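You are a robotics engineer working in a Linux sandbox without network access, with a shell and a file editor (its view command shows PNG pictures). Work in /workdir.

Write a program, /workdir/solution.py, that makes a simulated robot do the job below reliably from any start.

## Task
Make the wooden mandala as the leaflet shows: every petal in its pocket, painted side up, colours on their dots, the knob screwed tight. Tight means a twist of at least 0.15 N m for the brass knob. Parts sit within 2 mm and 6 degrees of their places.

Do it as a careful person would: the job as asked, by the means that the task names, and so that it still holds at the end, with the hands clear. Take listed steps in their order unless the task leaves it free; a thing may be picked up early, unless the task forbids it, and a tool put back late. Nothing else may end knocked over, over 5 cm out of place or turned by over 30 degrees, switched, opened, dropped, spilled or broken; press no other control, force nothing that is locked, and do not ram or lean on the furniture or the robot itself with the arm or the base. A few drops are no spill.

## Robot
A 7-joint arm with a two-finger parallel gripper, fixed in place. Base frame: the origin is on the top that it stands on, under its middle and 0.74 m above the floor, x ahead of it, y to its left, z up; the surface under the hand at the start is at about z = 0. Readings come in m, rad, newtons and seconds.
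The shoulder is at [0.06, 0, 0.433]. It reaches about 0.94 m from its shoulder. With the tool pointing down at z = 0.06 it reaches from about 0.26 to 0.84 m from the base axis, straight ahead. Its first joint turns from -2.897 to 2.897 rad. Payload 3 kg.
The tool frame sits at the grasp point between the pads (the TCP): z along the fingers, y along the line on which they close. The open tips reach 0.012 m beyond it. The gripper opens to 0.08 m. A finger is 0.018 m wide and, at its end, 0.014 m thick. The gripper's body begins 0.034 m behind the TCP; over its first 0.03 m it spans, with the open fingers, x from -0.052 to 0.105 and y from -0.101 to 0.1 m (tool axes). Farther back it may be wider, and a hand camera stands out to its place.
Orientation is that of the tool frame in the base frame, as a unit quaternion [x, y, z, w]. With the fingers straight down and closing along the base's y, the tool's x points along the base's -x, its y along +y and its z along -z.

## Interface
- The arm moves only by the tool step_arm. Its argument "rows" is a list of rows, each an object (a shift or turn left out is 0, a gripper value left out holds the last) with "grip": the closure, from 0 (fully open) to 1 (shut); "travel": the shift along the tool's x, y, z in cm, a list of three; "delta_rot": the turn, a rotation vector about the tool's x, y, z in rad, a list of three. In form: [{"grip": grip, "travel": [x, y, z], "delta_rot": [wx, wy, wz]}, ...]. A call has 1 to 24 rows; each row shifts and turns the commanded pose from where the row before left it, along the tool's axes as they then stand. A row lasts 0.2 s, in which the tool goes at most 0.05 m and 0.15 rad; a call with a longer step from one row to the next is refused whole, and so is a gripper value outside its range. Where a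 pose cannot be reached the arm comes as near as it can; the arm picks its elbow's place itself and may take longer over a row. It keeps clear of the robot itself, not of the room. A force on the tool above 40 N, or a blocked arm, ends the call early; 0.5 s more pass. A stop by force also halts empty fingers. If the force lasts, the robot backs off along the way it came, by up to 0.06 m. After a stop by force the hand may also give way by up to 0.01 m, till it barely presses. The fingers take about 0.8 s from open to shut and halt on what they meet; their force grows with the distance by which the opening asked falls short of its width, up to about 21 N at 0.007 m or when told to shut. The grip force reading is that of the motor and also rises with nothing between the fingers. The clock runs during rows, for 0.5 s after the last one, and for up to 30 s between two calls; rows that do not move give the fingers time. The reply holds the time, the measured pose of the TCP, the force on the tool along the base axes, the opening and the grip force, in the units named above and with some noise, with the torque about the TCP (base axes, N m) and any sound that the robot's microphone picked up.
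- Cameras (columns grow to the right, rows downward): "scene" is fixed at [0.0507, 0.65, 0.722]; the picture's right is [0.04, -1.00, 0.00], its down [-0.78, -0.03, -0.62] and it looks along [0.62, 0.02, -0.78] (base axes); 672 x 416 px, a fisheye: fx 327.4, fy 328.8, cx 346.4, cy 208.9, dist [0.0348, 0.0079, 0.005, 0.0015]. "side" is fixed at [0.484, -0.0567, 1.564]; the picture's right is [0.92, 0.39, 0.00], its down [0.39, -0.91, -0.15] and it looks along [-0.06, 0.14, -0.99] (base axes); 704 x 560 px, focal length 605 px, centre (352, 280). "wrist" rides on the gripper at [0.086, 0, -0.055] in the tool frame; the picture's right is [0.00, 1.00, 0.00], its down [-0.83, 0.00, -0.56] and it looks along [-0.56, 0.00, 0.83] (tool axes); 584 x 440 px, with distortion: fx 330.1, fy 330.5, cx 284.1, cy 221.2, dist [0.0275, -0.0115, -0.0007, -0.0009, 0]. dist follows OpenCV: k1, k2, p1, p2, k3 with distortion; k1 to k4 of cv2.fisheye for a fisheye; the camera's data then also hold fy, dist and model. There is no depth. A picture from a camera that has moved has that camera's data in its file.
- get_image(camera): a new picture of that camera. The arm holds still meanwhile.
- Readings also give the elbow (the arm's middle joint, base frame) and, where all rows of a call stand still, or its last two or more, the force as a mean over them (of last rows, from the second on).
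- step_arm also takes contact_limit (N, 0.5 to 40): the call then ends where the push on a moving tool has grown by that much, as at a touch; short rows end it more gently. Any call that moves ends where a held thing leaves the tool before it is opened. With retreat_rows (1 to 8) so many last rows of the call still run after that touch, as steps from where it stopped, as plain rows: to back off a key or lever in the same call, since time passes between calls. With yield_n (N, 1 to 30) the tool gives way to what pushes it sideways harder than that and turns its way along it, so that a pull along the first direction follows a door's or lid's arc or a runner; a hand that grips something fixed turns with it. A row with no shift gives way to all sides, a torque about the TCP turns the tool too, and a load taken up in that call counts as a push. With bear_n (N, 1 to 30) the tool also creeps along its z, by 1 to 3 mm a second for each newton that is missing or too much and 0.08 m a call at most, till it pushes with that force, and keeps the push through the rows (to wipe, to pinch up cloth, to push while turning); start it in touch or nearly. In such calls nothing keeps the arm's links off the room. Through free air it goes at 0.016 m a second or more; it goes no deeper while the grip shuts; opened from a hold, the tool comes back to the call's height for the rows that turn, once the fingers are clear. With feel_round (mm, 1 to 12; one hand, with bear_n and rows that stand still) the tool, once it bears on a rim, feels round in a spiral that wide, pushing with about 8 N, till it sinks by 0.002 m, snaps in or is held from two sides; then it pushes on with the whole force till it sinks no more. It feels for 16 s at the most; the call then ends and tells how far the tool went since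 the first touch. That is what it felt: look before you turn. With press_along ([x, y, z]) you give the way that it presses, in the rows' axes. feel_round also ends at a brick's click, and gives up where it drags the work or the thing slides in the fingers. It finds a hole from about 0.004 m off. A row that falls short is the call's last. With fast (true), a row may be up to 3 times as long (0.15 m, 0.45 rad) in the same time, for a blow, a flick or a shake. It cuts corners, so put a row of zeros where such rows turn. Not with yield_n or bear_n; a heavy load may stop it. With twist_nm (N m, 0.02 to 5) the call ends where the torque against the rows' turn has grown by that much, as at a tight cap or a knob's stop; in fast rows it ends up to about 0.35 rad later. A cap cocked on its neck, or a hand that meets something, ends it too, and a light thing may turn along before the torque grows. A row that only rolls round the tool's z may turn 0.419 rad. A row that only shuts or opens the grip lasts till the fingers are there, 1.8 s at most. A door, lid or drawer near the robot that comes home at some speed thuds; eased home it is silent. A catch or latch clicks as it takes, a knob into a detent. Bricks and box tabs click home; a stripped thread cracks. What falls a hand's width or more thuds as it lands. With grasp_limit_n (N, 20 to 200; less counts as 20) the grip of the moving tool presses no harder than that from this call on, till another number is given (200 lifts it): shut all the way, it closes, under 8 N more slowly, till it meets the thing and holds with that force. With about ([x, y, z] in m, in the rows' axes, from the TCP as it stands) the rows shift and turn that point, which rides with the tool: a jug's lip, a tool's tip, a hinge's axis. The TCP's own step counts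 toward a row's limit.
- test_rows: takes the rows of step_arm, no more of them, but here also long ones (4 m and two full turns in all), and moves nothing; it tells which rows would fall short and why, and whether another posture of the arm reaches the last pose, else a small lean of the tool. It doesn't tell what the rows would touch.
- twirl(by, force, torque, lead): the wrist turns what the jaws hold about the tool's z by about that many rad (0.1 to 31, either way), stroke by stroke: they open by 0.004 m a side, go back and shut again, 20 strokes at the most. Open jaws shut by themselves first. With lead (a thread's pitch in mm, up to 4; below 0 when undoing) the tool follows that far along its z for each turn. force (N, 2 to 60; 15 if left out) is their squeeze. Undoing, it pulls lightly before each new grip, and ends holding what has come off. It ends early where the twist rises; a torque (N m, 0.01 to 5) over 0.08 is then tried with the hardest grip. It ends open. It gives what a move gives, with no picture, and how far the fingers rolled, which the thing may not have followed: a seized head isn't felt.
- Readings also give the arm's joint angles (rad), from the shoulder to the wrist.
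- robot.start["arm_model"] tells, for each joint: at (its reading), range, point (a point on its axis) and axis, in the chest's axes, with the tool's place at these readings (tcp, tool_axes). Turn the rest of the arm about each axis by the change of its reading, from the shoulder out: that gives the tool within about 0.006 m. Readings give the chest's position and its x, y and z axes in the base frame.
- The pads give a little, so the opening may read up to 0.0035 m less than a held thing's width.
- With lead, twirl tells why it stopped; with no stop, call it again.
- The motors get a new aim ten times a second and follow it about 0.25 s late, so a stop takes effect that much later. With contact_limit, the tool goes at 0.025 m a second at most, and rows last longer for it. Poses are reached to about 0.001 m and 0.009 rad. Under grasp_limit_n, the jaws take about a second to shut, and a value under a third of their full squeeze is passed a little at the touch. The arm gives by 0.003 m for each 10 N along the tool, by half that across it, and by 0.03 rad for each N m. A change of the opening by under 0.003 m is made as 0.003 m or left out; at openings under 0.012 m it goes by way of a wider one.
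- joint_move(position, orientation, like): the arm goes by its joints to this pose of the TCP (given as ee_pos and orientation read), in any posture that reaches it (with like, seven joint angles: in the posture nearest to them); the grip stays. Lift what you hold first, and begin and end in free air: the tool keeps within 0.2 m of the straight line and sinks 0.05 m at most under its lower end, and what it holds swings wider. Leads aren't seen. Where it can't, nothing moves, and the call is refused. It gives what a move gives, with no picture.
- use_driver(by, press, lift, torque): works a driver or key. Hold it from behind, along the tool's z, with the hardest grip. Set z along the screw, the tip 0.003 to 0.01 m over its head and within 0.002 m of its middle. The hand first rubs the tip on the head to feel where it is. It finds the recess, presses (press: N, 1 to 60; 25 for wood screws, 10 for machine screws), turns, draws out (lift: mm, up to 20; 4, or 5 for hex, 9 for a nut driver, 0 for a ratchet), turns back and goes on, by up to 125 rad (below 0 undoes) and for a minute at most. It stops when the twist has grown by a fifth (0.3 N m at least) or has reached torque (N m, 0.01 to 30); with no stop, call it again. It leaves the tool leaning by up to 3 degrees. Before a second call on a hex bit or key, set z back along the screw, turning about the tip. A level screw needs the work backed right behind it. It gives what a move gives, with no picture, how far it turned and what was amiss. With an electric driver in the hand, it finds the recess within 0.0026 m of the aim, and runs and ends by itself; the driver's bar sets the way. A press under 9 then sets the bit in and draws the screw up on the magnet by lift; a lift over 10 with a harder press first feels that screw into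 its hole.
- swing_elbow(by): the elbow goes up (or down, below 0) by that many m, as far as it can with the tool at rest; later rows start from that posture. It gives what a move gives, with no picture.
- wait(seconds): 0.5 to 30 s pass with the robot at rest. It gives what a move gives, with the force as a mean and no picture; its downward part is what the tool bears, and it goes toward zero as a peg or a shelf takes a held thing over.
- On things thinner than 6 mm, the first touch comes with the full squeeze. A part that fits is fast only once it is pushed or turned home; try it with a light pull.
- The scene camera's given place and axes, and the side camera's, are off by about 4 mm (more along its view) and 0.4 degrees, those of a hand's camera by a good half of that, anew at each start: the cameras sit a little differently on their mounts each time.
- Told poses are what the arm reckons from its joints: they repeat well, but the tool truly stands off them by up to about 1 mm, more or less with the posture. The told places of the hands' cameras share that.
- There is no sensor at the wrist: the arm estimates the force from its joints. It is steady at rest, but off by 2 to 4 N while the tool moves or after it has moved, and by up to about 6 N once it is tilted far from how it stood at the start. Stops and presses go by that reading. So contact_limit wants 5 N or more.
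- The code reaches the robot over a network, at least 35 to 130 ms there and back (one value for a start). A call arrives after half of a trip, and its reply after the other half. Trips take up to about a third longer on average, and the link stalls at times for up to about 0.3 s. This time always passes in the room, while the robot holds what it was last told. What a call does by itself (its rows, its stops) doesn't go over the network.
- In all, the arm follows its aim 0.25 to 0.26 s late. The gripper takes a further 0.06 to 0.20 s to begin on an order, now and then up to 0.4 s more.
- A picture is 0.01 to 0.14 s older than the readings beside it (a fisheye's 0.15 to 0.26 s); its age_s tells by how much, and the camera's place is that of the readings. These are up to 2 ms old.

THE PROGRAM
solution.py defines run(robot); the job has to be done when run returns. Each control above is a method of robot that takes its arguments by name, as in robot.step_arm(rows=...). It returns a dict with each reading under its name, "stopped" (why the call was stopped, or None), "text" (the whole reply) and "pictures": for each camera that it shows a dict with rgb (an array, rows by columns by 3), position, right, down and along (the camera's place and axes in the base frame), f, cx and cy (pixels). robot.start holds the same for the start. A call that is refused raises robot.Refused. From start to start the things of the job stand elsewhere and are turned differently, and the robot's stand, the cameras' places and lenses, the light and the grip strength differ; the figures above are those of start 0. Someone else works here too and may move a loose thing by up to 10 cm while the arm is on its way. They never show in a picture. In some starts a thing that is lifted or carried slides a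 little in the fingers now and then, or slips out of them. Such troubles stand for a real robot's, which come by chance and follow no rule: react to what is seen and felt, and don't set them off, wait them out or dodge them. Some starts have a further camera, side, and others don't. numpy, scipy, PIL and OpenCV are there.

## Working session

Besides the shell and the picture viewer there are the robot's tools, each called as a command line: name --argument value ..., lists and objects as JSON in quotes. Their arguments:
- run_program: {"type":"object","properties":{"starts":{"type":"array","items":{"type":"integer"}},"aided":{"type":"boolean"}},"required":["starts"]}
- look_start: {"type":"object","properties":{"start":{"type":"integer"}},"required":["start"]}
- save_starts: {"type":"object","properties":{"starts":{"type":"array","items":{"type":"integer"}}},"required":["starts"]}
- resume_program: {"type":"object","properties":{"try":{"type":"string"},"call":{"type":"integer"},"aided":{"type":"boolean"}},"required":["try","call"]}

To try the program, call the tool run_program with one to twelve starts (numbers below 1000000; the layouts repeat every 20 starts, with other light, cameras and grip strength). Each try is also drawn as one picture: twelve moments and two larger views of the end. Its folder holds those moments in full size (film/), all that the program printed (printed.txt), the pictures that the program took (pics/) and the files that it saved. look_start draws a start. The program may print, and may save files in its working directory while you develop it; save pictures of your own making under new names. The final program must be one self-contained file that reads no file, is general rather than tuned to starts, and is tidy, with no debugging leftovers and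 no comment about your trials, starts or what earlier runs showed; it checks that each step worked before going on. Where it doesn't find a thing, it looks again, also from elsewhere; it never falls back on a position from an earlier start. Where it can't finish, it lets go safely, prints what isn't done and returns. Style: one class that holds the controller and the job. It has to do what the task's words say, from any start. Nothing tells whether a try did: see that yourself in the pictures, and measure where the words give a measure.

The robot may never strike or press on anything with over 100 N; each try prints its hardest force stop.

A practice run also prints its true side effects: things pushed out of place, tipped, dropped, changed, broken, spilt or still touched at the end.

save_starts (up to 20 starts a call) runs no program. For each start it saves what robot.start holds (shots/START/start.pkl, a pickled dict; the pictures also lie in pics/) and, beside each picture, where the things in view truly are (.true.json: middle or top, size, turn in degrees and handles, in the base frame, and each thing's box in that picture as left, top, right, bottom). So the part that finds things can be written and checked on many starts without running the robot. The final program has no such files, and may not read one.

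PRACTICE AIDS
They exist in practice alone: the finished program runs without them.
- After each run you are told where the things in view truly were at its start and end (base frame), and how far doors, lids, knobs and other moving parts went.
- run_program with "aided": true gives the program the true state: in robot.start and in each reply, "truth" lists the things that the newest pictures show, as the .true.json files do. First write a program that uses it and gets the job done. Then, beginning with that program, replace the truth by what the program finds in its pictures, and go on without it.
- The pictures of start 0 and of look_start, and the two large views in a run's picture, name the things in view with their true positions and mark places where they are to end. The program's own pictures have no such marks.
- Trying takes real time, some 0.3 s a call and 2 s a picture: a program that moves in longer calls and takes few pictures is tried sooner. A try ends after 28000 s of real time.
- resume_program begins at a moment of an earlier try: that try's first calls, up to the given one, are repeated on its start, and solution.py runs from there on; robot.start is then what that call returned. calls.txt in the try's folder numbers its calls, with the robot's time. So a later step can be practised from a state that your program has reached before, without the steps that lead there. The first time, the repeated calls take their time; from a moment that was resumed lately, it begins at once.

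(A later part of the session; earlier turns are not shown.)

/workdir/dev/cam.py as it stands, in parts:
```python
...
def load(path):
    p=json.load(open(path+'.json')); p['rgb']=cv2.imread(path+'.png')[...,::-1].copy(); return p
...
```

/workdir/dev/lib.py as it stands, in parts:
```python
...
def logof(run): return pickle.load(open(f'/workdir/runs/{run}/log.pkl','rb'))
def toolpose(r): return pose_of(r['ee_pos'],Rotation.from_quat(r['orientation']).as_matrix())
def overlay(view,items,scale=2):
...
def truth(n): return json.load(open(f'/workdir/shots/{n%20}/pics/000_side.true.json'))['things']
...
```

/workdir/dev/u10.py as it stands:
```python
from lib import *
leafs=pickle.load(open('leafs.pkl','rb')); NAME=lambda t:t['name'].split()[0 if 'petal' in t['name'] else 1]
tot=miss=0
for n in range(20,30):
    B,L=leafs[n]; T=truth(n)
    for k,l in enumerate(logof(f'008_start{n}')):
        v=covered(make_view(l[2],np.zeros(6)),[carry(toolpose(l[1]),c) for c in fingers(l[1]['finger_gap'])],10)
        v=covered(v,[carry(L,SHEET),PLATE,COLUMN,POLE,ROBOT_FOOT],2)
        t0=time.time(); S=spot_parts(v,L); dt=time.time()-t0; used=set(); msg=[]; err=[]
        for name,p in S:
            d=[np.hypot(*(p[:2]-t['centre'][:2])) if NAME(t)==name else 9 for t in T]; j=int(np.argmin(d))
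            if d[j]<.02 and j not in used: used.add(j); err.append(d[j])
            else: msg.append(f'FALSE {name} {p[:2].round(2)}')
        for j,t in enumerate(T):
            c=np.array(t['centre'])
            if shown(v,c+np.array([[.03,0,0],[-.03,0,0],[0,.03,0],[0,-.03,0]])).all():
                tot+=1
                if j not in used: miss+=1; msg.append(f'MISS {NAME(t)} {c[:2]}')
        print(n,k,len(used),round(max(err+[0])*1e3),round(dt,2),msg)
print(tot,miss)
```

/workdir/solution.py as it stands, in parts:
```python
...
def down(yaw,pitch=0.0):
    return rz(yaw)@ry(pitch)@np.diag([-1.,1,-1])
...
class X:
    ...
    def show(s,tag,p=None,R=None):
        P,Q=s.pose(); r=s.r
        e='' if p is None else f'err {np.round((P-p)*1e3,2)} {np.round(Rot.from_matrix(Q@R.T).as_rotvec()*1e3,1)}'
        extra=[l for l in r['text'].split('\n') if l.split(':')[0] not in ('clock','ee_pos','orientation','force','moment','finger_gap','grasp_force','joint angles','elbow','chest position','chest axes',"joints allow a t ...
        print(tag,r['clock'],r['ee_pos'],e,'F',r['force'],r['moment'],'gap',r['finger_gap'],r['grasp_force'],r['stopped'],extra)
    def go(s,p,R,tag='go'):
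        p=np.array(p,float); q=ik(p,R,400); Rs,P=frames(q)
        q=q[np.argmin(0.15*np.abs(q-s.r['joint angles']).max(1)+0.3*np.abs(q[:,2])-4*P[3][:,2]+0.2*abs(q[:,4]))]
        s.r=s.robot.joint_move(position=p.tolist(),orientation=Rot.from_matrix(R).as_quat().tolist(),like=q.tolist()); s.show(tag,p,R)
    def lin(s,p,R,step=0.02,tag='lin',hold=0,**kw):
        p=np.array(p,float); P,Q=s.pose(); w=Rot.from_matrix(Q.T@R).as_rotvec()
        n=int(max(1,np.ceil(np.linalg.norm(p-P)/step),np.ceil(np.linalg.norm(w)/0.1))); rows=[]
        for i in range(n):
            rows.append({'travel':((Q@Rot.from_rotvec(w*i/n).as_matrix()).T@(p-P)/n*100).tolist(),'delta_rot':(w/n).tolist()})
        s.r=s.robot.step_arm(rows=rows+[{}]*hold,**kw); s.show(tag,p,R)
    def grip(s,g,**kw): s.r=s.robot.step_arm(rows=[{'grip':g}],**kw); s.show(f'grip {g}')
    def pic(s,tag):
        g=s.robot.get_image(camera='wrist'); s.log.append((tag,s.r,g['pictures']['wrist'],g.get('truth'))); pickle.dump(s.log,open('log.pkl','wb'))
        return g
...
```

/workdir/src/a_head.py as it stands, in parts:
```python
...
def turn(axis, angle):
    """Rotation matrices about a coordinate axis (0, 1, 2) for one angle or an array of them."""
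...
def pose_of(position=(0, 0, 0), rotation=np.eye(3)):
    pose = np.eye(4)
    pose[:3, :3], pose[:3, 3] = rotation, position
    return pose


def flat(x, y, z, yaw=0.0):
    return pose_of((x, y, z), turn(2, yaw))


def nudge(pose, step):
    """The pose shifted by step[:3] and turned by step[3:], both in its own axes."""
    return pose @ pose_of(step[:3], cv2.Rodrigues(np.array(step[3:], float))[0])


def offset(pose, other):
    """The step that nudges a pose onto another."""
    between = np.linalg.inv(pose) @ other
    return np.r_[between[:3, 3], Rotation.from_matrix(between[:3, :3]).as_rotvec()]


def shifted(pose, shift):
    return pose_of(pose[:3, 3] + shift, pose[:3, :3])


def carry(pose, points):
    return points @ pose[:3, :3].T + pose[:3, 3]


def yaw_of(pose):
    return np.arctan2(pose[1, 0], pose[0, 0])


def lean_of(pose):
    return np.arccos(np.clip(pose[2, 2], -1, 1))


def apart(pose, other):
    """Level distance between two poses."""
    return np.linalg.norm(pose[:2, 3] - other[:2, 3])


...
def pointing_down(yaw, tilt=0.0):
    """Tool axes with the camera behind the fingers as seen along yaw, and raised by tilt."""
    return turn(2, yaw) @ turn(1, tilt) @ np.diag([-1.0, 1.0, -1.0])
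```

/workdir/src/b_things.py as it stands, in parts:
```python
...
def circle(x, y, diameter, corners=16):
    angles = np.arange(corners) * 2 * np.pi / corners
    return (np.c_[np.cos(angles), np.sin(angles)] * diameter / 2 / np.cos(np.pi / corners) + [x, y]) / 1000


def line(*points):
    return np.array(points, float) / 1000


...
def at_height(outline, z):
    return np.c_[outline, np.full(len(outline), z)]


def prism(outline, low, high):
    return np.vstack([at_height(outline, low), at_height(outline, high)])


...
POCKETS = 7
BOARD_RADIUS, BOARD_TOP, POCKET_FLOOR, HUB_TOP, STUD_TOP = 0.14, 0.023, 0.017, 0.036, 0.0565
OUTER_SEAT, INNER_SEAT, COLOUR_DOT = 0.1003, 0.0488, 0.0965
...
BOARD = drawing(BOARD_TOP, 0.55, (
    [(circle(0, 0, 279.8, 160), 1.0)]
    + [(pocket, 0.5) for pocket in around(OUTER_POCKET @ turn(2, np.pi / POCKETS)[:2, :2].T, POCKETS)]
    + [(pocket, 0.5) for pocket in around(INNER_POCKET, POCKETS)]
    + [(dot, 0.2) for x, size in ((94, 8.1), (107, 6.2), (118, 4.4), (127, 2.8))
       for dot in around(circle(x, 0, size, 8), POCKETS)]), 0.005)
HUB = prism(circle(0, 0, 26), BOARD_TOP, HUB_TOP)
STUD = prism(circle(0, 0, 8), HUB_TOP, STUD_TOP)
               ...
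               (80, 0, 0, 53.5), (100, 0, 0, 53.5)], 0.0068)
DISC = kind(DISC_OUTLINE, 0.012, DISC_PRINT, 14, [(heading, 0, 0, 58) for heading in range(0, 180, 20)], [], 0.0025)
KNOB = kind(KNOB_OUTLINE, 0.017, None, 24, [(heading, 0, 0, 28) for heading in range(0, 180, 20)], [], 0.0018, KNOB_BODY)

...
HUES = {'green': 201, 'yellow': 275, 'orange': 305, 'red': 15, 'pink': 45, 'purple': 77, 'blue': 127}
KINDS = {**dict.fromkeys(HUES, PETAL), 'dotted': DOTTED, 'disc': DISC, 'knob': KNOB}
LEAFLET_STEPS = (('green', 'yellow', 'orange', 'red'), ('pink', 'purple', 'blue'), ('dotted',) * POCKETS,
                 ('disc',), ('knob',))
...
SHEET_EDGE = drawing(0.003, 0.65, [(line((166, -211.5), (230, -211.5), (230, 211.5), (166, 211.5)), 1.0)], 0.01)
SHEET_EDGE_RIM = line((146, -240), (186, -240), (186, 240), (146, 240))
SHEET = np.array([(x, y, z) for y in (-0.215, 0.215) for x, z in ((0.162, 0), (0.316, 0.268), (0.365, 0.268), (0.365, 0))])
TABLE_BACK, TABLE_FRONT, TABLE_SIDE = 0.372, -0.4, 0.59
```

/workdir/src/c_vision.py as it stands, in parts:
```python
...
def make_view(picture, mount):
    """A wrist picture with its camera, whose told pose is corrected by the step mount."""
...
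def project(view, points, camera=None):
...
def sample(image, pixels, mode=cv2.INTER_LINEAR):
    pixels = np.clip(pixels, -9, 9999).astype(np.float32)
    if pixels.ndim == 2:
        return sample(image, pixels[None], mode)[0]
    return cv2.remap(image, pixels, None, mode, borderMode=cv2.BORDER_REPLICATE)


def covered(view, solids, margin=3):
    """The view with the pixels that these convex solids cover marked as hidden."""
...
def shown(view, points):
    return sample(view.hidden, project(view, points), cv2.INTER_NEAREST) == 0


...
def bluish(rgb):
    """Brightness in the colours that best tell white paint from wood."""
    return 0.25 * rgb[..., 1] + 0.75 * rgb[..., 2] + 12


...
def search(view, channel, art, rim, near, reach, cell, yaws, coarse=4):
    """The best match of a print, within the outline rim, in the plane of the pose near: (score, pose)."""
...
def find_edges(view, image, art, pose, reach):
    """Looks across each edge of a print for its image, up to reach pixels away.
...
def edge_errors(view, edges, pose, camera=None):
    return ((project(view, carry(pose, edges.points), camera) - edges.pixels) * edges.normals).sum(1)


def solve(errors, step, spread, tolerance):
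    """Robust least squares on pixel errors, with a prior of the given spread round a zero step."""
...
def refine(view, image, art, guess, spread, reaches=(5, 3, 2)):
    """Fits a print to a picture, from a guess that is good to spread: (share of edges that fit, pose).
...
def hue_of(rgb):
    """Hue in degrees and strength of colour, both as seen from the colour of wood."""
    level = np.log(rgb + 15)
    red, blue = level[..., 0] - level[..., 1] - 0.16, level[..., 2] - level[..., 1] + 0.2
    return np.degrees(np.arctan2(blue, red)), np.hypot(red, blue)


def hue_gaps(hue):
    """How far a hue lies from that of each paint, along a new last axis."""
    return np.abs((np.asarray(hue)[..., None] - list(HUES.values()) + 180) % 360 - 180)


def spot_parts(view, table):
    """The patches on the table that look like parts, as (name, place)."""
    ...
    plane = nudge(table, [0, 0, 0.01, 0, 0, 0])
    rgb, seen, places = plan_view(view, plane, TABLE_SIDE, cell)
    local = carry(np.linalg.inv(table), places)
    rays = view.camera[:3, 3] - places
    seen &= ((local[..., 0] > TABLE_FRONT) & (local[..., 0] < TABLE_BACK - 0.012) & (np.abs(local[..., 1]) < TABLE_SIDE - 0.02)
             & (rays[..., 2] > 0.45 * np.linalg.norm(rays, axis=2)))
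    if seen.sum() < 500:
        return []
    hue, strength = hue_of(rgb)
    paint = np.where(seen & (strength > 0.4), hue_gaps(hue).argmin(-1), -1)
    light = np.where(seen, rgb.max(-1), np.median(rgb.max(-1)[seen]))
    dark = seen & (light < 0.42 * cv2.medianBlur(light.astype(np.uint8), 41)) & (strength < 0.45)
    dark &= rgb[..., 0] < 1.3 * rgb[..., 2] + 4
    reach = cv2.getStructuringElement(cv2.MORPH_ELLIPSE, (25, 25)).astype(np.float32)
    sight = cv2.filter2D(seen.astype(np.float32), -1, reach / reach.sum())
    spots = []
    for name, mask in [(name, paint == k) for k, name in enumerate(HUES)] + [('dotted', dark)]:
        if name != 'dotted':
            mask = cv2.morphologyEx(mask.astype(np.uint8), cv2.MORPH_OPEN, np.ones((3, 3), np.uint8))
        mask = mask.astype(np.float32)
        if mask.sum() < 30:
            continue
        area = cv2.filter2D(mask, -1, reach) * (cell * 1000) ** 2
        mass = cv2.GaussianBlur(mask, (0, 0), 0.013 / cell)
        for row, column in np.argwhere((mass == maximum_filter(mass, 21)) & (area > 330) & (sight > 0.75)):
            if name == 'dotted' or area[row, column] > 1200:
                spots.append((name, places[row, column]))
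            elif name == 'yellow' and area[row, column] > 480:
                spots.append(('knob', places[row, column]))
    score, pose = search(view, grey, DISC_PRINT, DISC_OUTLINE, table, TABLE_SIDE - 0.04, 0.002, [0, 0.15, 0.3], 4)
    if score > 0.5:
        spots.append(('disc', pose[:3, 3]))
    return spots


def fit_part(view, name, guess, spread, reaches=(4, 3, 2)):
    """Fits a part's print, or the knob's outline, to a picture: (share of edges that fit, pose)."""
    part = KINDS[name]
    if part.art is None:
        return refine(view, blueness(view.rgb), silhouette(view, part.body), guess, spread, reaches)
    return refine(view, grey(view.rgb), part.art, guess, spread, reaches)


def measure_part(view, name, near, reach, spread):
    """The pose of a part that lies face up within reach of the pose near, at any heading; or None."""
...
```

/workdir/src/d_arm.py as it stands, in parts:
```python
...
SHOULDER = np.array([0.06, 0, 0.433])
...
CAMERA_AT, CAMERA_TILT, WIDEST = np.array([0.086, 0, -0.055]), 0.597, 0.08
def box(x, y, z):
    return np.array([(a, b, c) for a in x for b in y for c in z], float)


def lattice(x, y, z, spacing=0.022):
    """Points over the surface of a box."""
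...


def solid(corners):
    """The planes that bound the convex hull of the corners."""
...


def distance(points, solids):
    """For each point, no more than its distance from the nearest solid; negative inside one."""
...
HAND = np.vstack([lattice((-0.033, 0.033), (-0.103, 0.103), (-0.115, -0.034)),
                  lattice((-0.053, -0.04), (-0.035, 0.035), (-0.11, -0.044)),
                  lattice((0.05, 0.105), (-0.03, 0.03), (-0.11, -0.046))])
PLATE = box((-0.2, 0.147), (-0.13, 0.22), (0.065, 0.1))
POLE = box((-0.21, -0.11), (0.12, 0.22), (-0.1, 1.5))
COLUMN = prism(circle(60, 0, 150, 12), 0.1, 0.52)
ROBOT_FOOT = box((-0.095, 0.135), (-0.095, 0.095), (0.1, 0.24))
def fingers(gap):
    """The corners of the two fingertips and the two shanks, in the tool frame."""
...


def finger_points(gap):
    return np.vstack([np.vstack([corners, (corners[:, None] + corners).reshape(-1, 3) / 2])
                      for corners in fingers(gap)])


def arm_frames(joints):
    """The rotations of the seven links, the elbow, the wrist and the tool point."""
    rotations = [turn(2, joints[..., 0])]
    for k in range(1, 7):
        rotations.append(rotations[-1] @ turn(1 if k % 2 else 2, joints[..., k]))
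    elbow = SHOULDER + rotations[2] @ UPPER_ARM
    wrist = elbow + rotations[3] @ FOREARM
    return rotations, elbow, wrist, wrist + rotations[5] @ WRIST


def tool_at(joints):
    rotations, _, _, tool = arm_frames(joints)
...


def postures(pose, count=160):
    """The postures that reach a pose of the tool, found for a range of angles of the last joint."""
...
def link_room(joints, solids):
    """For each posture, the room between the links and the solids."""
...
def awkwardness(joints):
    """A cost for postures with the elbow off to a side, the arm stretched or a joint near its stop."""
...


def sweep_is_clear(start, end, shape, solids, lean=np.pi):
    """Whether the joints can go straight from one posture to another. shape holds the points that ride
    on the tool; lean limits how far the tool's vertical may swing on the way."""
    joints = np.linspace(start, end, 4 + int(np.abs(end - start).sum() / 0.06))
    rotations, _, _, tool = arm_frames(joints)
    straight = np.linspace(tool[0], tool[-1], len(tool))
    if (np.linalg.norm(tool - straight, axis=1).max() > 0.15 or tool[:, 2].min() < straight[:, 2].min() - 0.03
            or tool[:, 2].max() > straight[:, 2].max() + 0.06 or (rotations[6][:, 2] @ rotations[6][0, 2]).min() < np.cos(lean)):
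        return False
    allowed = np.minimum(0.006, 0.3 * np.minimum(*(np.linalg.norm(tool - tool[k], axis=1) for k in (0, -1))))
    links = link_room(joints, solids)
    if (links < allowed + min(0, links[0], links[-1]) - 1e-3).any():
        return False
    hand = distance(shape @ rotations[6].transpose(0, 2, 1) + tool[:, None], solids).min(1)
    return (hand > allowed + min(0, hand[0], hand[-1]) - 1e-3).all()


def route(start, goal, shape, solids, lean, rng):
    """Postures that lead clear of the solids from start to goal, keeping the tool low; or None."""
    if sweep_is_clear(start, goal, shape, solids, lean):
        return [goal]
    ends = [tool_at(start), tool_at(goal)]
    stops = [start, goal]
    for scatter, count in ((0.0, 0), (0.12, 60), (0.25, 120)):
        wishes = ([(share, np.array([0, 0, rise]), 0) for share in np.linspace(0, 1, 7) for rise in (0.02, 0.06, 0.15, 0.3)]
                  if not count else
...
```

View /workdir/v/a.png

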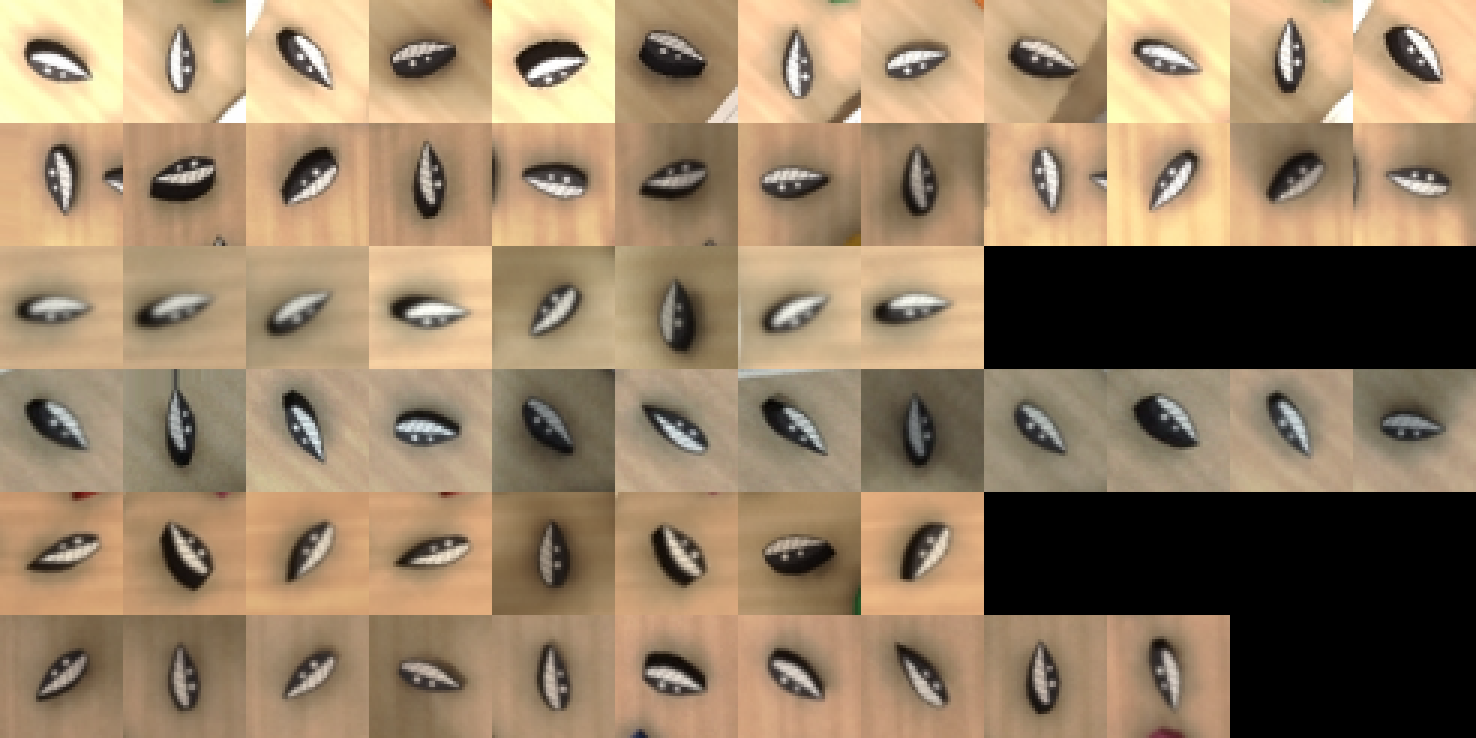

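```bash
cd /workdir/src; python - <<'E'
s=open('c_vision.py').read()
a=s.index("    hue, strength = hue_of(rgb)\n    paint"); b=s.index("def fit_part(")
s=s[:a]+'''    hue, strength = hue_of(rgb)
    painted_over = cv2.morphologyEx((seen & (strength > 0.34)).astype(np.uint8), cv2.MORPH_OPEN, np.ones((3, 3), np.uint8))
    paint = np.where(painted_over, hue_gaps(hue).argmin(-1), -1)
    light = np.where(seen, rgb.max(-1), np.median(rgb.max(-1)[seen]))
    dark = seen & (light < 0.55 * cv2.medianBlur(light.astype(np.uint8), 41))
    dark &= cv2.dilate(painted_over, np.ones((5, 5), np.uint8)) == 0
    reach = cv2.getStructuringElement(cv2.MORPH_ELLIPSE, (25, 25)).astype(np.float32)
    sight = cv2.filter2D(seen.astype(np.float32), -1, reach / reach.sum())
    score, pose = search(view, grey, DISC_PRINT, DISC_OUTLINE, table, TABLE_SIDE - 0.04, 0.002, [0, 0.22], 4)
    spots = [('disc', pose[:3, 3])] if score > 0.5 else []
    for name, mask in [(name, paint == k) for k, name in enumerate(HUES)] + [('dotted', dark)]:
        if mask.sum() < 30:
            continue
        area = cv2.filter2D(mask.astype(np.float32), -1, reach) * (cell * 1000) ** 2
        mass = cv2.GaussianBlur(mask.astype(np.float32), (0, 0), 0.012 / cell)
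        for row, column in np.argwhere((mass == maximum_filter(mass, 17)) & (area > 280) & (sight > 0.75)):
            place = places[row, column]
            if name == 'dotted':
                if mass[row, column] > 0.2 and all(np.linalg.norm(place - other) > 0.033 for _, other in spots):
                    spots.append((name, place))
            elif area[row, column] > 1200 or (name != 'yellow' and area[row, column] > 750):
                spots.append((name, place))
            elif name == 'yellow' and area[row, column] > 420:
                spots.append(('knob', place))
    return spots


'''+s[b:]
open('c_vision.py','w').write(s)
E
cd ../dev; python u10.py | grep -v '\[\]$'
```

```text
20 1 9 18 0.55 ['FALSE dotted [ 0.4  -0.07]']
20 2 7 14 0.49 ['FALSE knob [ 0.39 -0.01]']
21 0 13 15 0.47 ['FALSE knob [ 0.28 -0.13]']
22 0 5 12 0.46 ['FALSE dotted [ 0.55 -0.2 ]', 'FALSE dotted [0.69 0.02]', 'FALSE dotted [ 0.82 -0.15]', 'MISS dotted [0.716 0.017]', 'MISS dotted [ 0.848 -0.155]', 'MISS dotted [ 0.565 -0.217]']
22 1 10 18 0.57 ['FALSE dotted [ 0.55 -0.21]', 'MISS dotted [ 0.565 -0.217]']
22 2 2 10 0.69 ['FALSE dotted [0.69 0.02]', 'MISS dotted [0.716 0.017]']
24 0 7 13 0.54 ['FALSE knob [ 0.23 -0.28]']
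24 1 12 8 0.54 ['FALSE knob [ 0.23 -0.28]']
25 0 8 11 0.54 ['FALSE dotted [0.36 0.46]']
25 1 8 11 0.54 ['FALSE dotted [0.37 0.04]']
27 1 8 16 0.51 ['FALSE dotted [ 0.21 -0.04]']
28 1 7 9 0.49 ['FALSE dotted [0.35 0.04]', 'FALSE dotted [0.39 0.06]']
29 1 8 6 0.48 ['FALSE dotted [0.28 0.03]', 'FALSE dotted [0.35 0.03]']
29 2 11 18 0.63 ['FALSE dotted [ 0.44 -0.19]', 'FALSE dotted [0.15 0.13]']
254 5
```

```bash
cd /workdir/src; python - <<'E'
s=open('b_things.py').read()
s=s.replace("DISC_PRINT, 14, [(heading, 0, 0, 58) for heading in range(0, 180, 20)]","DISC_PRINT, 14, [(k * 180 / 7, 0, 0, 58) for k in range(7)]")
s=s.replace("None, 24, [(heading, 0, 0, 28) for heading in range(0, 180, 20)]","None, 8, [(k * 22.5, 0, 0, 28) for k in range(8)]")
open('b_things.py','w').write(s)
s=open('d_arm.py').read()
a=s.index("def finger_points"); b=s.index("def arm_frames")
s=s[:a]+'''def finger_points(gap):
    tip = lattice((-0.009, 0.009), (gap / 2, gap / 2 + 0.0145), (-0.008, 0.012), 0.006)
    return np.vstack([tip, tip * [1, -1, 1]] + [(ends[:4] + share * (ends[4:] - ends[:4]))
                                                for ends in fingers(gap)[2:] for share in (0.25, 0.5, 0.75, 1)])


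def slab(top):
    return np.array([[0, 0, 1, -top]], np.float32)


'''+s[b:]
s=s.replace("def route(start","def route(start")
s=s.replace('''def sweep_is_clear(''','''def grips(part, spare):
    """The ways to hold a part, the plainest first: (cost, the tool's pose in the part's frame, width)."""
    tilts = [0.0] if part is KNOB and not spare else [0, -0.15, 0.15, 0.3, 0.45, 0.6, 0.72, 0.85] + [-0.3, -0.5] * spare
    found = []
    for number, (heading, x, y, width) in enumerate(part.holds + part.spare_holds * spare):
        for tilt in tilts:
            height = (0.003 if spare else part.sink) + 0.012 * np.cos(tilt) + 0.009 * abs(np.sin(tilt))
            cost = abs(tilt) * (1.5 if tilt > 0 else 3) + (0.25 * (number > 0) + 0.3 * abs(y) / 5) * (part.repeats == 1)
            found += [(cost, pose_of((x / 1000, y / 1000, height), pointing_down(np.radians(heading) + flip, tilt)),
                       width / 1000) for flip in (0, np.pi)]
    return sorted(found, key=lambda way: way[0])


def sweep_is_clear(''')
open('d_arm.py','w').write(s)
E
cat > e_job.py <<'E'

# ---------------------------------------------------------------- the job

LIFT = 0.052                    # how far above its place the tool waits, and carries a part
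TOUCH = 6                       # N: the push that counts as a touch
RESTING = (0.003, 0.003, 0.001, 0.01, 0.01, 0.1)    # how well a part's pose is known where it lies flat
ASKEW = (0.005, 0.005, 0.006, 0.3, 0.3, 0.2)        # and where it may not


class Mandala:
    """Finds the board and the parts, and puts them together in the leaflet's order."""

    def __init__(self, robot):
        self.robot = robot
        self.reading = robot.start
        self.aim = self.tool
        self.rng = np.random.default_rng(0)
        self.mount = np.zeros(6)    # correction to the told pose of the wrist camera
        self.level = 0.0            # height of the table top
        self.board = None
        self.table = None           # frame on the table, with x from the board toward the leaflet
        self.walls = [solid(corners) for corners in (PLATE, POLE, COLUMN, ROBOT_FOOT)]
        self.seats = []             # places on the board: name, pose in the board's frame, filled
        self.loose = []             # parts lying about: name, pose, exact, misses
        self.held = None            # the part in the fingers: name, pose in the tool frame, width

    # ------------------------------------------------------------ moving

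    @property
    def tool(self):
        return pose_of(self.reading['ee_pos'], Rotation.from_quat(self.reading['orientation']).as_matrix())

    @property
    def joints(self):
        return np.array(self.reading['joint angles'])

    @property
    def gap(self):
        return self.reading['finger_gap']

    def command(self, control, **arguments):
        """Runs a control of the robot. True if it ran to its end."""
        try:
            self.reading = getattr(self.robot, control)(**arguments)
        except self.robot.Refused:
            return False
        if self.reading['stopped']:
            self.aim = self.tool
        return not self.reading['stopped']

    def glide(self, goal, stride=0.02, **options):
        """Moves the tool in a straight line. True if nothing stopped it."""
        shift, spin = goal[:3, 3] - self.aim[:3, 3], offset(self.aim, goal)[3:]
        count = int(np.clip(max(np.linalg.norm(shift) / stride, np.linalg.norm(spin) / 0.1) + 1, 1, 24))
        rows = [{'travel': (100 * shift @ nudge(self.aim, np.r_[0, 0, 0, spin * k / count])[:3, :3] / count).tolist(),
                 'delta_rot': (spin / count).tolist()} for k in range(count)]
        if not self.command('step_arm', rows=rows, **options):
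            return False
        self.aim = goal
        return np.linalg.norm(self.tool[:3, 3] - goal[:3, 3]) < 0.005

    def rise(self, height):
        return self.glide(shifted(self.aim, height * UP))

    def close_in(self, goal):
        """Comes straight down to a pose, making up on the way for what the joints lag behind."""
        heights = (0.009, 0.005, 0.002, 0.0008, 0.0004, 0.0)
        if not self.glide(shifted(goal, heights[0] * UP)):
            return False
        for here, onward in zip(heights, heights[1:]):
            error = offset(self.tool, shifted(goal, here * UP))
            if here < 0.001 and np.linalg.norm((goal[:3, :3] @ error[:3])[:2]) < 0.00025:
                break
            if not self.glide(shifted(nudge(self.aim, 0.7 * error), (onward - here) * UP)):
                return False
        return True

    def set_gap(self, gap):
        if abs(gap - self.gap) > 0.002:
            self.command('step_arm', rows=[{'grip': float(np.clip(1 - gap / WIDEST, 0, 1))}])

    def travel(self, goal):
        """Takes the arm to a posture, round everything that is known. True if it got there."""
        shape = np.vstack([HAND, *fingers(self.gap)] + ([carry(self.held.pose, KINDS[self.held.name].body)] if self.held else []))
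        for _ in range(3):
            path = route(self.joints, goal, shape, self.walls + self.clutter(), 0.3 if self.held else np.pi, self.rng)
            if path is None:
                return False
            for joints in path:
                pose, before = tool_at(joints), self.reading
                if not self.command('joint_move', position=pose[:3, 3].tolist(), like=joints.tolist(),
                                    orientation=Rotation.from_matrix(pose[:3, :3]).as_quat().tolist()):
                    break
                self.aim = pose
                if np.abs(self.joints - joints).max() > 0.25 and joints is not path[-1]:
                    break
            else:
                return True
            if self.reading is not before and self.reading['stopped']:
                return False
            self.rise(0.02)
        return False

    # ------------------------------------------------------------ what stands in the way

    def clutter(self):
        """Solids that enclose all the low things, for ways through the air."""
        if self.table is None:
            return [slab(0.3)]
        hub = 0.075 if any(seat.filled for seat in self.seats if seat.name == 'knob') else 0.06
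        return [slab(self.level + 0.024), solid(carry(self.board, prism(circle(0, 0, 300, 8), -0.1, 0.04))),
                solid(carry(self.board, prism(circle(0, 0, 50, 6), 0, hub)))]

    def on_board(self, but=None):
        """The corners of all that stands up from the board."""
        return [carry(self.board, HUB), carry(self.board, STUD)] + [
            carry(self.board @ seat.pose, KINDS[seat.name].body) for seat in self.seats if seat.filled and seat is not but]

    def things_near(self, pose, but=None):
        """The true shapes of the low things round a pose."""
        bodies = [carry(item.pose, KINDS[item.name].body if item.exact else prism(circle(0, 0, 40, 8), 0, 0.019))
                  for item in self.loose if item is not but and (item.exact or apart(item.pose, self.board) > BOARD_RADIUS)]
        bodies = [body for body in bodies + self.on_board() if np.linalg.norm(body.mean(0) - pose[:3, 3]) < 0.2]
        bodies.append(carry(self.board, prism(circle(0, 0, 280, 24), 0, BOARD_TOP)))
        return [slab(self.level)] + [solid(body) for body in bodies]

    def stances(self, tool, gap, things, rise):
        """The postures from which the tool can come in to a pose from rise above it, and their costs; or None."""
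        stud = solid(carry(self.board, prism(circle(0, 0, 28, 6), 0, STUD_TOP)))
        path = [shifted(tool, share * rise) for share in (0, 0.2, 0.5, 1)]
        if distance(np.array([carry(pose, finger_points(gap)) for pose in path]), things).min() < 0.0002:
            return None
        hand = np.array([carry(pose, np.vstack([HAND, *fingers(gap)])) for pose in path])
        room = min(distance(hand, self.walls).min(), distance(hand[:, :len(HAND)], things + [stud]).min() + 0.001)
        if room < 0.003:
            return None
        low, high = (joints[link_room(joints, self.walls + self.clutter()) > 0.004] if len(joints) else joints
                     for joints in (postures(path[0]), postures(path[-1])))
        if not len(low) or not len(high):
            return None
        change = np.linalg.norm(high[:, None] - low, axis=2)
        cost = awkwardness(low)[change.argmin(1)] + awkwardness(high) + change.min(1) + 60 * max(0, 0.015 - room)
        good = change.min(1) < 0.8
        return SimpleNamespace(joints=high[good], cost=cost[good] / 2) if good.any() else None

    def choose_grip(self, item, places, spare=False):
        """The best way to take a part and put it down at one of the places, given as (cost, pose, seat); or None."""
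        best, things = None, self.things_near(item.pose, item)
        there = [self.things_near(pose, item) for _, pose, _ in places]
        for cost, grip, width in grips(KINDS[item.name], spare):
            if best and cost + min(place[0] for place in places) > best.cost - 0.3:
                break
            tool = item.pose @ grip
            cost += 2 * sum(np.linalg.norm(offset(tool, failed) * [30, 30, 30, 1, 1, 1]) < 0.35 for failed in item.failed)
            back = -tool[:3, 2] * [1, 1, 0]
            ways = ((opening, rise, self.stances(tool, opening, things, rise)) for opening in (width + 0.013, width + 0.005)
                    for rise in [LIFT * UP] + [LIFT * (UP + 1.3 * back)] * bool(np.linalg.norm(back) > 0.25))
            opening, rise, start = next((way for way in ways if way[2]), (None, None, None))
            if start is None:
                continue
            cost += 0.4 * (opening < width + 0.01) + 0.3 * bool(rise[:2].any())
            start.cost += 0.05 * np.linalg.norm(start.joints - self.joints, axis=1)
            for (extra, pose, seat), obstacles in zip(places, there):
                end = self.stances(pose @ grip, width + 0.004, obstacles, self.lift_over(pose) * UP)
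                if end is None:
                    continue
                total = (cost + extra + start.cost[:, None] + end.cost
                         + 0.15 * np.linalg.norm(start.joints[:, None] - end.joints, axis=2))
                if best is None or total.min() < best.cost:
                    first, last = np.unravel_index(total.argmin(), total.shape)
                    best = SimpleNamespace(cost=total.min(), grip=grip, width=width, opening=opening, rise=rise, pose=pose,
                                           seat=seat, start=start.joints[first], end=end.joints[last])
        return best

    def lift_over(self, pose):
        """How far above its place a part waits."""
        return max(LIFT - max(0, pose[2, 3] - self.level - 0.02), 0.03)

    # ------------------------------------------------------------ looking

    def look(self):
        picture = self.robot.get_image(camera='wrist')['pictures']['wrist']
        return covered(make_view(picture, self.mount), [carry(self.tool, corners) for corners in fingers(self.gap)],
                       4 if self.board is not None else 12)

    def behind_things(self, view):
        """The view without what the stand, the leaflet and a held part hide of the table."""
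        bodies = [PLATE, POLE, COLUMN, ROBOT_FOOT] + ([] if self.table is None else [carry(self.table, SHEET)])
        if self.held:
            bodies.append(carry(self.tool @ self.held.pose, KINDS[self.held.name].body))
        return covered(view, bodies)

    def look_at(self, point, reach, slant=0.3, headings=None, vary=0.0):
        """Takes a picture of a point from about reach away, slant off the vertical if it can; or None."""
        solids, options = self.walls + self.clutter(), []
        shape = np.vstack([HAND, *fingers(WIDEST)])
        for heading in np.arange(12) * np.pi / 6 if headings is None else headings:
            for lean in (-0.3, 0.0, 0.3, 0.6, 0.85):
                axes = pointing_down(heading, CAMERA_TILT - lean)
                eye = point - reach * (turn(2, heading) @ [np.sin(lean), 0, -np.cos(lean)])
                tool = pose_of(eye - axes @ CAMERA_AT, axes)
                sight = np.linspace(eye, point + 0.02 * UP, 20)
                if distance(carry(tool, shape), solids).min() < 0.015:
                    continue
                joints = postures(tool, 80)
                joints = joints[link_room(joints, solids) > 0.015] if len(joints) else joints
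                if len(joints):
                    cost = 0.5 * awkwardness(joints) + 0.2 * np.linalg.norm(joints - self.joints, axis=1)
                    blocked = 150 * max(0, 0.025 - distance(sight, self.walls).min())
                    options.append((cost.min() + 1.5 * abs(lean - slant) + blocked + vary * self.rng.uniform(),
                                    joints[cost.argmin()]))
        self.set_gap(WIDEST)
        for _, joints in sorted(options, key=lambda option: option[0])[:4]:
            if self.travel(joints):
                return self.look()
        return None

    def search_board(self, view, near, reach):
        """The board's pose, up to a seventh of a turn, if it shows within reach of the pose near."""
        yaws = (np.arange(12) / 12 - 0.5) * 2 * np.pi / POCKETS
        _, pose = search(view, bluish, BOARD, circle(0, 0, 296, 32), near, reach, 0.003, yaws, 5)
        share, pose = refine(view, bluish(view.rgb), BOARD, pose, (0.01, 0.01, 0.003, 0.003, 0.003, 0.1), (8, 4, 2))
        return pose if share > 0.6 and shown(view, carry(pose, BOARD.points)).sum() > 100 else None

    def track_board(self, view):
        """Measures the board anew, since it may have been pushed. True if the picture shows it."""
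        view = covered(self.behind_things(view), self.on_board())
        guess = flat(*self.board[:2, 3], self.level, yaw_of(self.board))
        share, pose = refine(view, bluish(view.rgb), BOARD, guess, (0.005, 0.005, 0.0006, 0.001, 0.001, 0.05), (10, 4, 2))
        if share < 0.7:
            return False
        self.board = pose
        return True

    def pocket_hues(self, view, board):
        """The hues of the dots in the outer pockets, or of the petals on them."""
        patch = at_height(np.vstack([circle(1000 * COLOUR_DOT, 0, size, 8) for size in (4, 9)]), 0.02)
        return hue_of(np.array([np.median(sample(view.rgb, project(view, carry(board @ flat(0, 0, 0, angle), patch))), axis=0)
                                for angle in (2 * np.arange(POCKETS) + 1) * np.pi / POCKETS]))[0]

    def find_board(self):
        """Looks round for the board, from high up."""
        for heading in (0, -0.7, 0.7, -1.2, 1.2):
            ahead = turn(2, heading) @ [1, 0, 0]
            tool = pose_of(SHOULDER * [1, 0, 0] + (0.32 if abs(heading) < 1 else 0.22) * ahead + 0.5 * UP, pointing_down(heading, 0.3))
            joints = postures(tool)
            if self.travel(joints[awkwardness(joints).argmin()]):
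                view = covered(self.look(), [] if self.board is None else [])
                pose = self.search_board(self.behind_things(view), flat(*(0.4 * ahead[:2]), self.level), 0.45)
                if pose is not None:
                    return view, flat(*pose[:2, 3], self.level, yaw_of(pose))
        raise RuntimeError('I cannot find the board')

    def find_leaflet(self, view):
        """Finds the leaflet's stand, and with it the bounds of the table."""
        for attempt in range(6):
            if view is not None:
                score, pose = search(self.behind_things(view), blueness, SHEET_EDGE, SHEET_EDGE_RIM,
                                     flat(*self.board[:2, 3], self.level), 0.12, 0.004, np.arange(144) * np.pi / 72, 5)
                ends = carry(pose, np.array([[0.166, -0.225, 0], [0.166, 0.225, 0]]))
                if score > 0.55 and shown(view, ends).sum() >= (2 if attempt < 2 else 1):
                    self.table = pose
                    fences = [((1, 0, 0), TABLE_BACK), ((0, 1, 0), TABLE_SIDE), ((0, -1, 0), TABLE_SIDE)]
                    self.walls += [solid(carry(pose, SHEET))] + [
                        np.array([np.r_[-pose[:3, :3] @ way, pose[:3, :3] @ way @ pose[:3, 3] + far]], np.float32)
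                        for way, far in fences]
                    return
            view = self.look_at(self.board[:3, 3], 0.52, 0.0, vary=attempt)
        raise RuntimeError('I cannot find the leaflet')

    def calibrate(self):
        """Measures the board and the true seat of the camera together, from pictures all round the board."""
        bearing = np.arctan2(self.board[1, 3], self.board[0, 3] - SHOULDER[0])
        shots = []
        for side, reach, slant in ((0, 0.3, 0.0), (-1.5, 0.24, 0.6), (0, 0.22, 0.85), (1.5, 0.24, 0.6), (3.1, 0.24, 0.3),
                                   (0.8, 0.3, 0.6), (-0.8, 0.3, 0.3)):
            view = self.look_at(self.board[:3, 3] + 0.02 * UP, reach, slant, bearing + side + np.array([0, -0.35, 0.35]))
            if view is None:
                continue
            clear = covered(self.behind_things(view), self.on_board(), 8)
            pose = self.search_board(clear, self.board, 0.12)
            if pose is not None:
                if apart(pose, self.board) > 0.015:
                    shots = []
                if not shots:
                    self.board = flat(*pose[:2, 3], self.level, yaw_of(pose))
                shots.append((view, find_edges(clear, bluish(view.rgb), BOARD, pose, 2), self.pocket_hues(view, pose)))
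            if len(shots) == 5:
                break
        if len(shots) < 3:
            raise RuntimeError('I cannot see the board from enough sides')

        def errors(step):
            return np.concatenate([edge_errors(view, edges, nudge(self.board, step[:6]),
                                               nudge(nudge(view.told, step[6:12]), step[12 + 6 * k:18 + 6 * k]))
                                   for k, (view, edges, _) in enumerate(shots)])
        spread = np.r_[0.02, 0.02, 0.0007, 1e-5, 1e-5, 0.1, [0.004] * 3, [0.006] * 3, ([3e-4] * 3 + [6e-4] * 3) * len(shots)]
        step = solve(errors, solve(errors, np.zeros(len(spread)), spread, 4), spread, 0.4)
        self.board, self.mount = nudge(self.board, step[:6]), step[6:12]
        self.level = self.board[2, 3]
        _, paints = linear_sum_assignment(np.median([hue_gaps(hues) for _, _, hues in shots], axis=0))
        places = ([(list(HUES)[paint], 2 * k + 1, OUTER_SEAT, POCKET_FLOOR) for k, paint in enumerate(paints)]
                  + [('dotted', 2 * k, INNER_SEAT, POCKET_FLOOR) for k in range(POCKETS)]
                  + [('disc', 0, 0, HUB_TOP), ('knob', 0, 0, HUB_TOP + DISC.height)])
        self.seats = [SimpleNamespace(name=name, pose=flat(0, 0, 0, k * np.pi / POCKETS) @ flat(radius, 0, z), filled=False)
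                      for name, k, radius, z in places]

    def add_loose(self, name, pose, exact):
        self.loose.append(SimpleNamespace(name=name, pose=pose, exact=exact, misses=0, failed=[]))
        return self.loose[-1]

    def note_parts(self, view, board_too=False):
        """Brings the list of loose parts up to date with what a picture shows."""
        view = self.behind_things(view)
        bare = covered(view, self.on_board()[2:] if board_too else [carry(self.board, prism(circle(0, 0, 284, 24), 0, 0.036))])
        dots = [carry(self.board @ seat.pose, np.array([COLOUR_DOT - OUTER_SEAT, 0, 0])) for seat in self.seats
                if seat.name == 'yellow' and not seat.filled]
        spots = [(name, flat(*place[:2], self.level)) for name, place in spot_parts(bare, self.table)
                 if name != 'knob' or all(np.linalg.norm(place - dot) > 0.02 for dot in dots)]
        seen = []
        for name, pose in spots:
            item = min((item for item in self.loose if item.name == name and apart(item.pose, pose) < 0.035
                        and not any(item is other for other in seen)), key=lambda item: apart(item.pose, pose), default=None)
            item = item or self.add_loose(name, pose, False)
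            seen.append(item)
            if np.linalg.norm(pose[:3, 3] - view.camera[:3, 3]) < 0.3:
                exact = self.measure(view, name, pose)
                if exact is not None:
                    item.pose, item.exact = exact, True
                elif not item.exact or apart(item.pose, pose) > 0.015:
                    item.pose, item.exact = pose, False
        ring = at_height(circle(0, 0, 50, 8), 0.01)
        self.loose = [item for item in self.loose if any(item is other for other in seen) or not (
            shown(bare, carry(item.pose, ring)).all() and apart(item.pose, view.camera) < 1.2 * view.camera[2, 3])]

    def measure(self, view, name, spot):
        """The pose of a part that shows at a spot of the table, lying flat there, on the board or askew; or None."""
        eye = view.camera[:3, 3]
        raised = [(BOARD_TOP, ASKEW), (0.01, ASKEW), (0.035, ASKEW)] * bool(apart(spot, self.board) < BOARD_RADIUS + 0.04)
        for height, spread in [(0, RESTING)] + raised + [(0.006, ASKEW)]:
            place = eye + (spot[:3, 3] + 0.01 * UP - eye) * (1 - height / (eye[2] - self.level - 0.01))
            pose = measure_part(view, name, flat(*place[:2], self.level + height), 0.02, spread)
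            if pose is not None and pose[2, 3] > self.level - 0.003:
                if lean_of(pose) < 0.04:
                    pose = flat(*pose[:3, 3], yaw_of(pose))
                return pose
        return None

    def survey(self, wanted=None):
        """Looks over the table: all of it, or more closely till a part of the wanted name shows."""
        spots = [(-0.15, 0.3), (0.17, 0.36), (0.17, -0.36), (-0.15, -0.3), (-0.25, 0)]
        if wanted:
            spots = [(0, 0)] + spots + [(x, y) for y in (-0.45, -0.25, 0.25, 0.45) for x in (-0.28, 0, 0.28)]
        for x, y in spots:
            point = carry(self.table, np.array([x, y, 0]))
            if distance(point, [solid(box((-0.2, 0.16), (-0.15, 0.24), (-1, 1)))]) < 0:
                point[:2] += 0.12 * point[:2] / np.linalg.norm(point[:2])
            view = self.look_at(point, 0.34 if wanted else 0.42, vary=1.0 if wanted else 0.0)
            if view is not None:
                self.note_parts(view, bool(wanted))
            if any(item.name == wanted and item.misses < 3 for item in self.loose):
                return

    def locate(self, name):
        """A loose part of this name whose pose is known exactly, after as much looking as that takes; or None."""
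        surveys = 0
        for _ in range(16):
            items = [item for item in self.loose if item.name == name and item.misses < 3]
            if not items:
                if surveys == 2:
                    return None
                surveys += 1
                self.survey(name)
                continue
            item = min(items, key=lambda item: (item.misses, not item.exact, apart(item.pose, self.tool)))
            if item.exact:
                return item
            view = self.look_at(item.pose[:3, 3] + 0.01 * UP, 0.19 + 0.03 * item.misses, vary=item.misses)
            item.misses += 1
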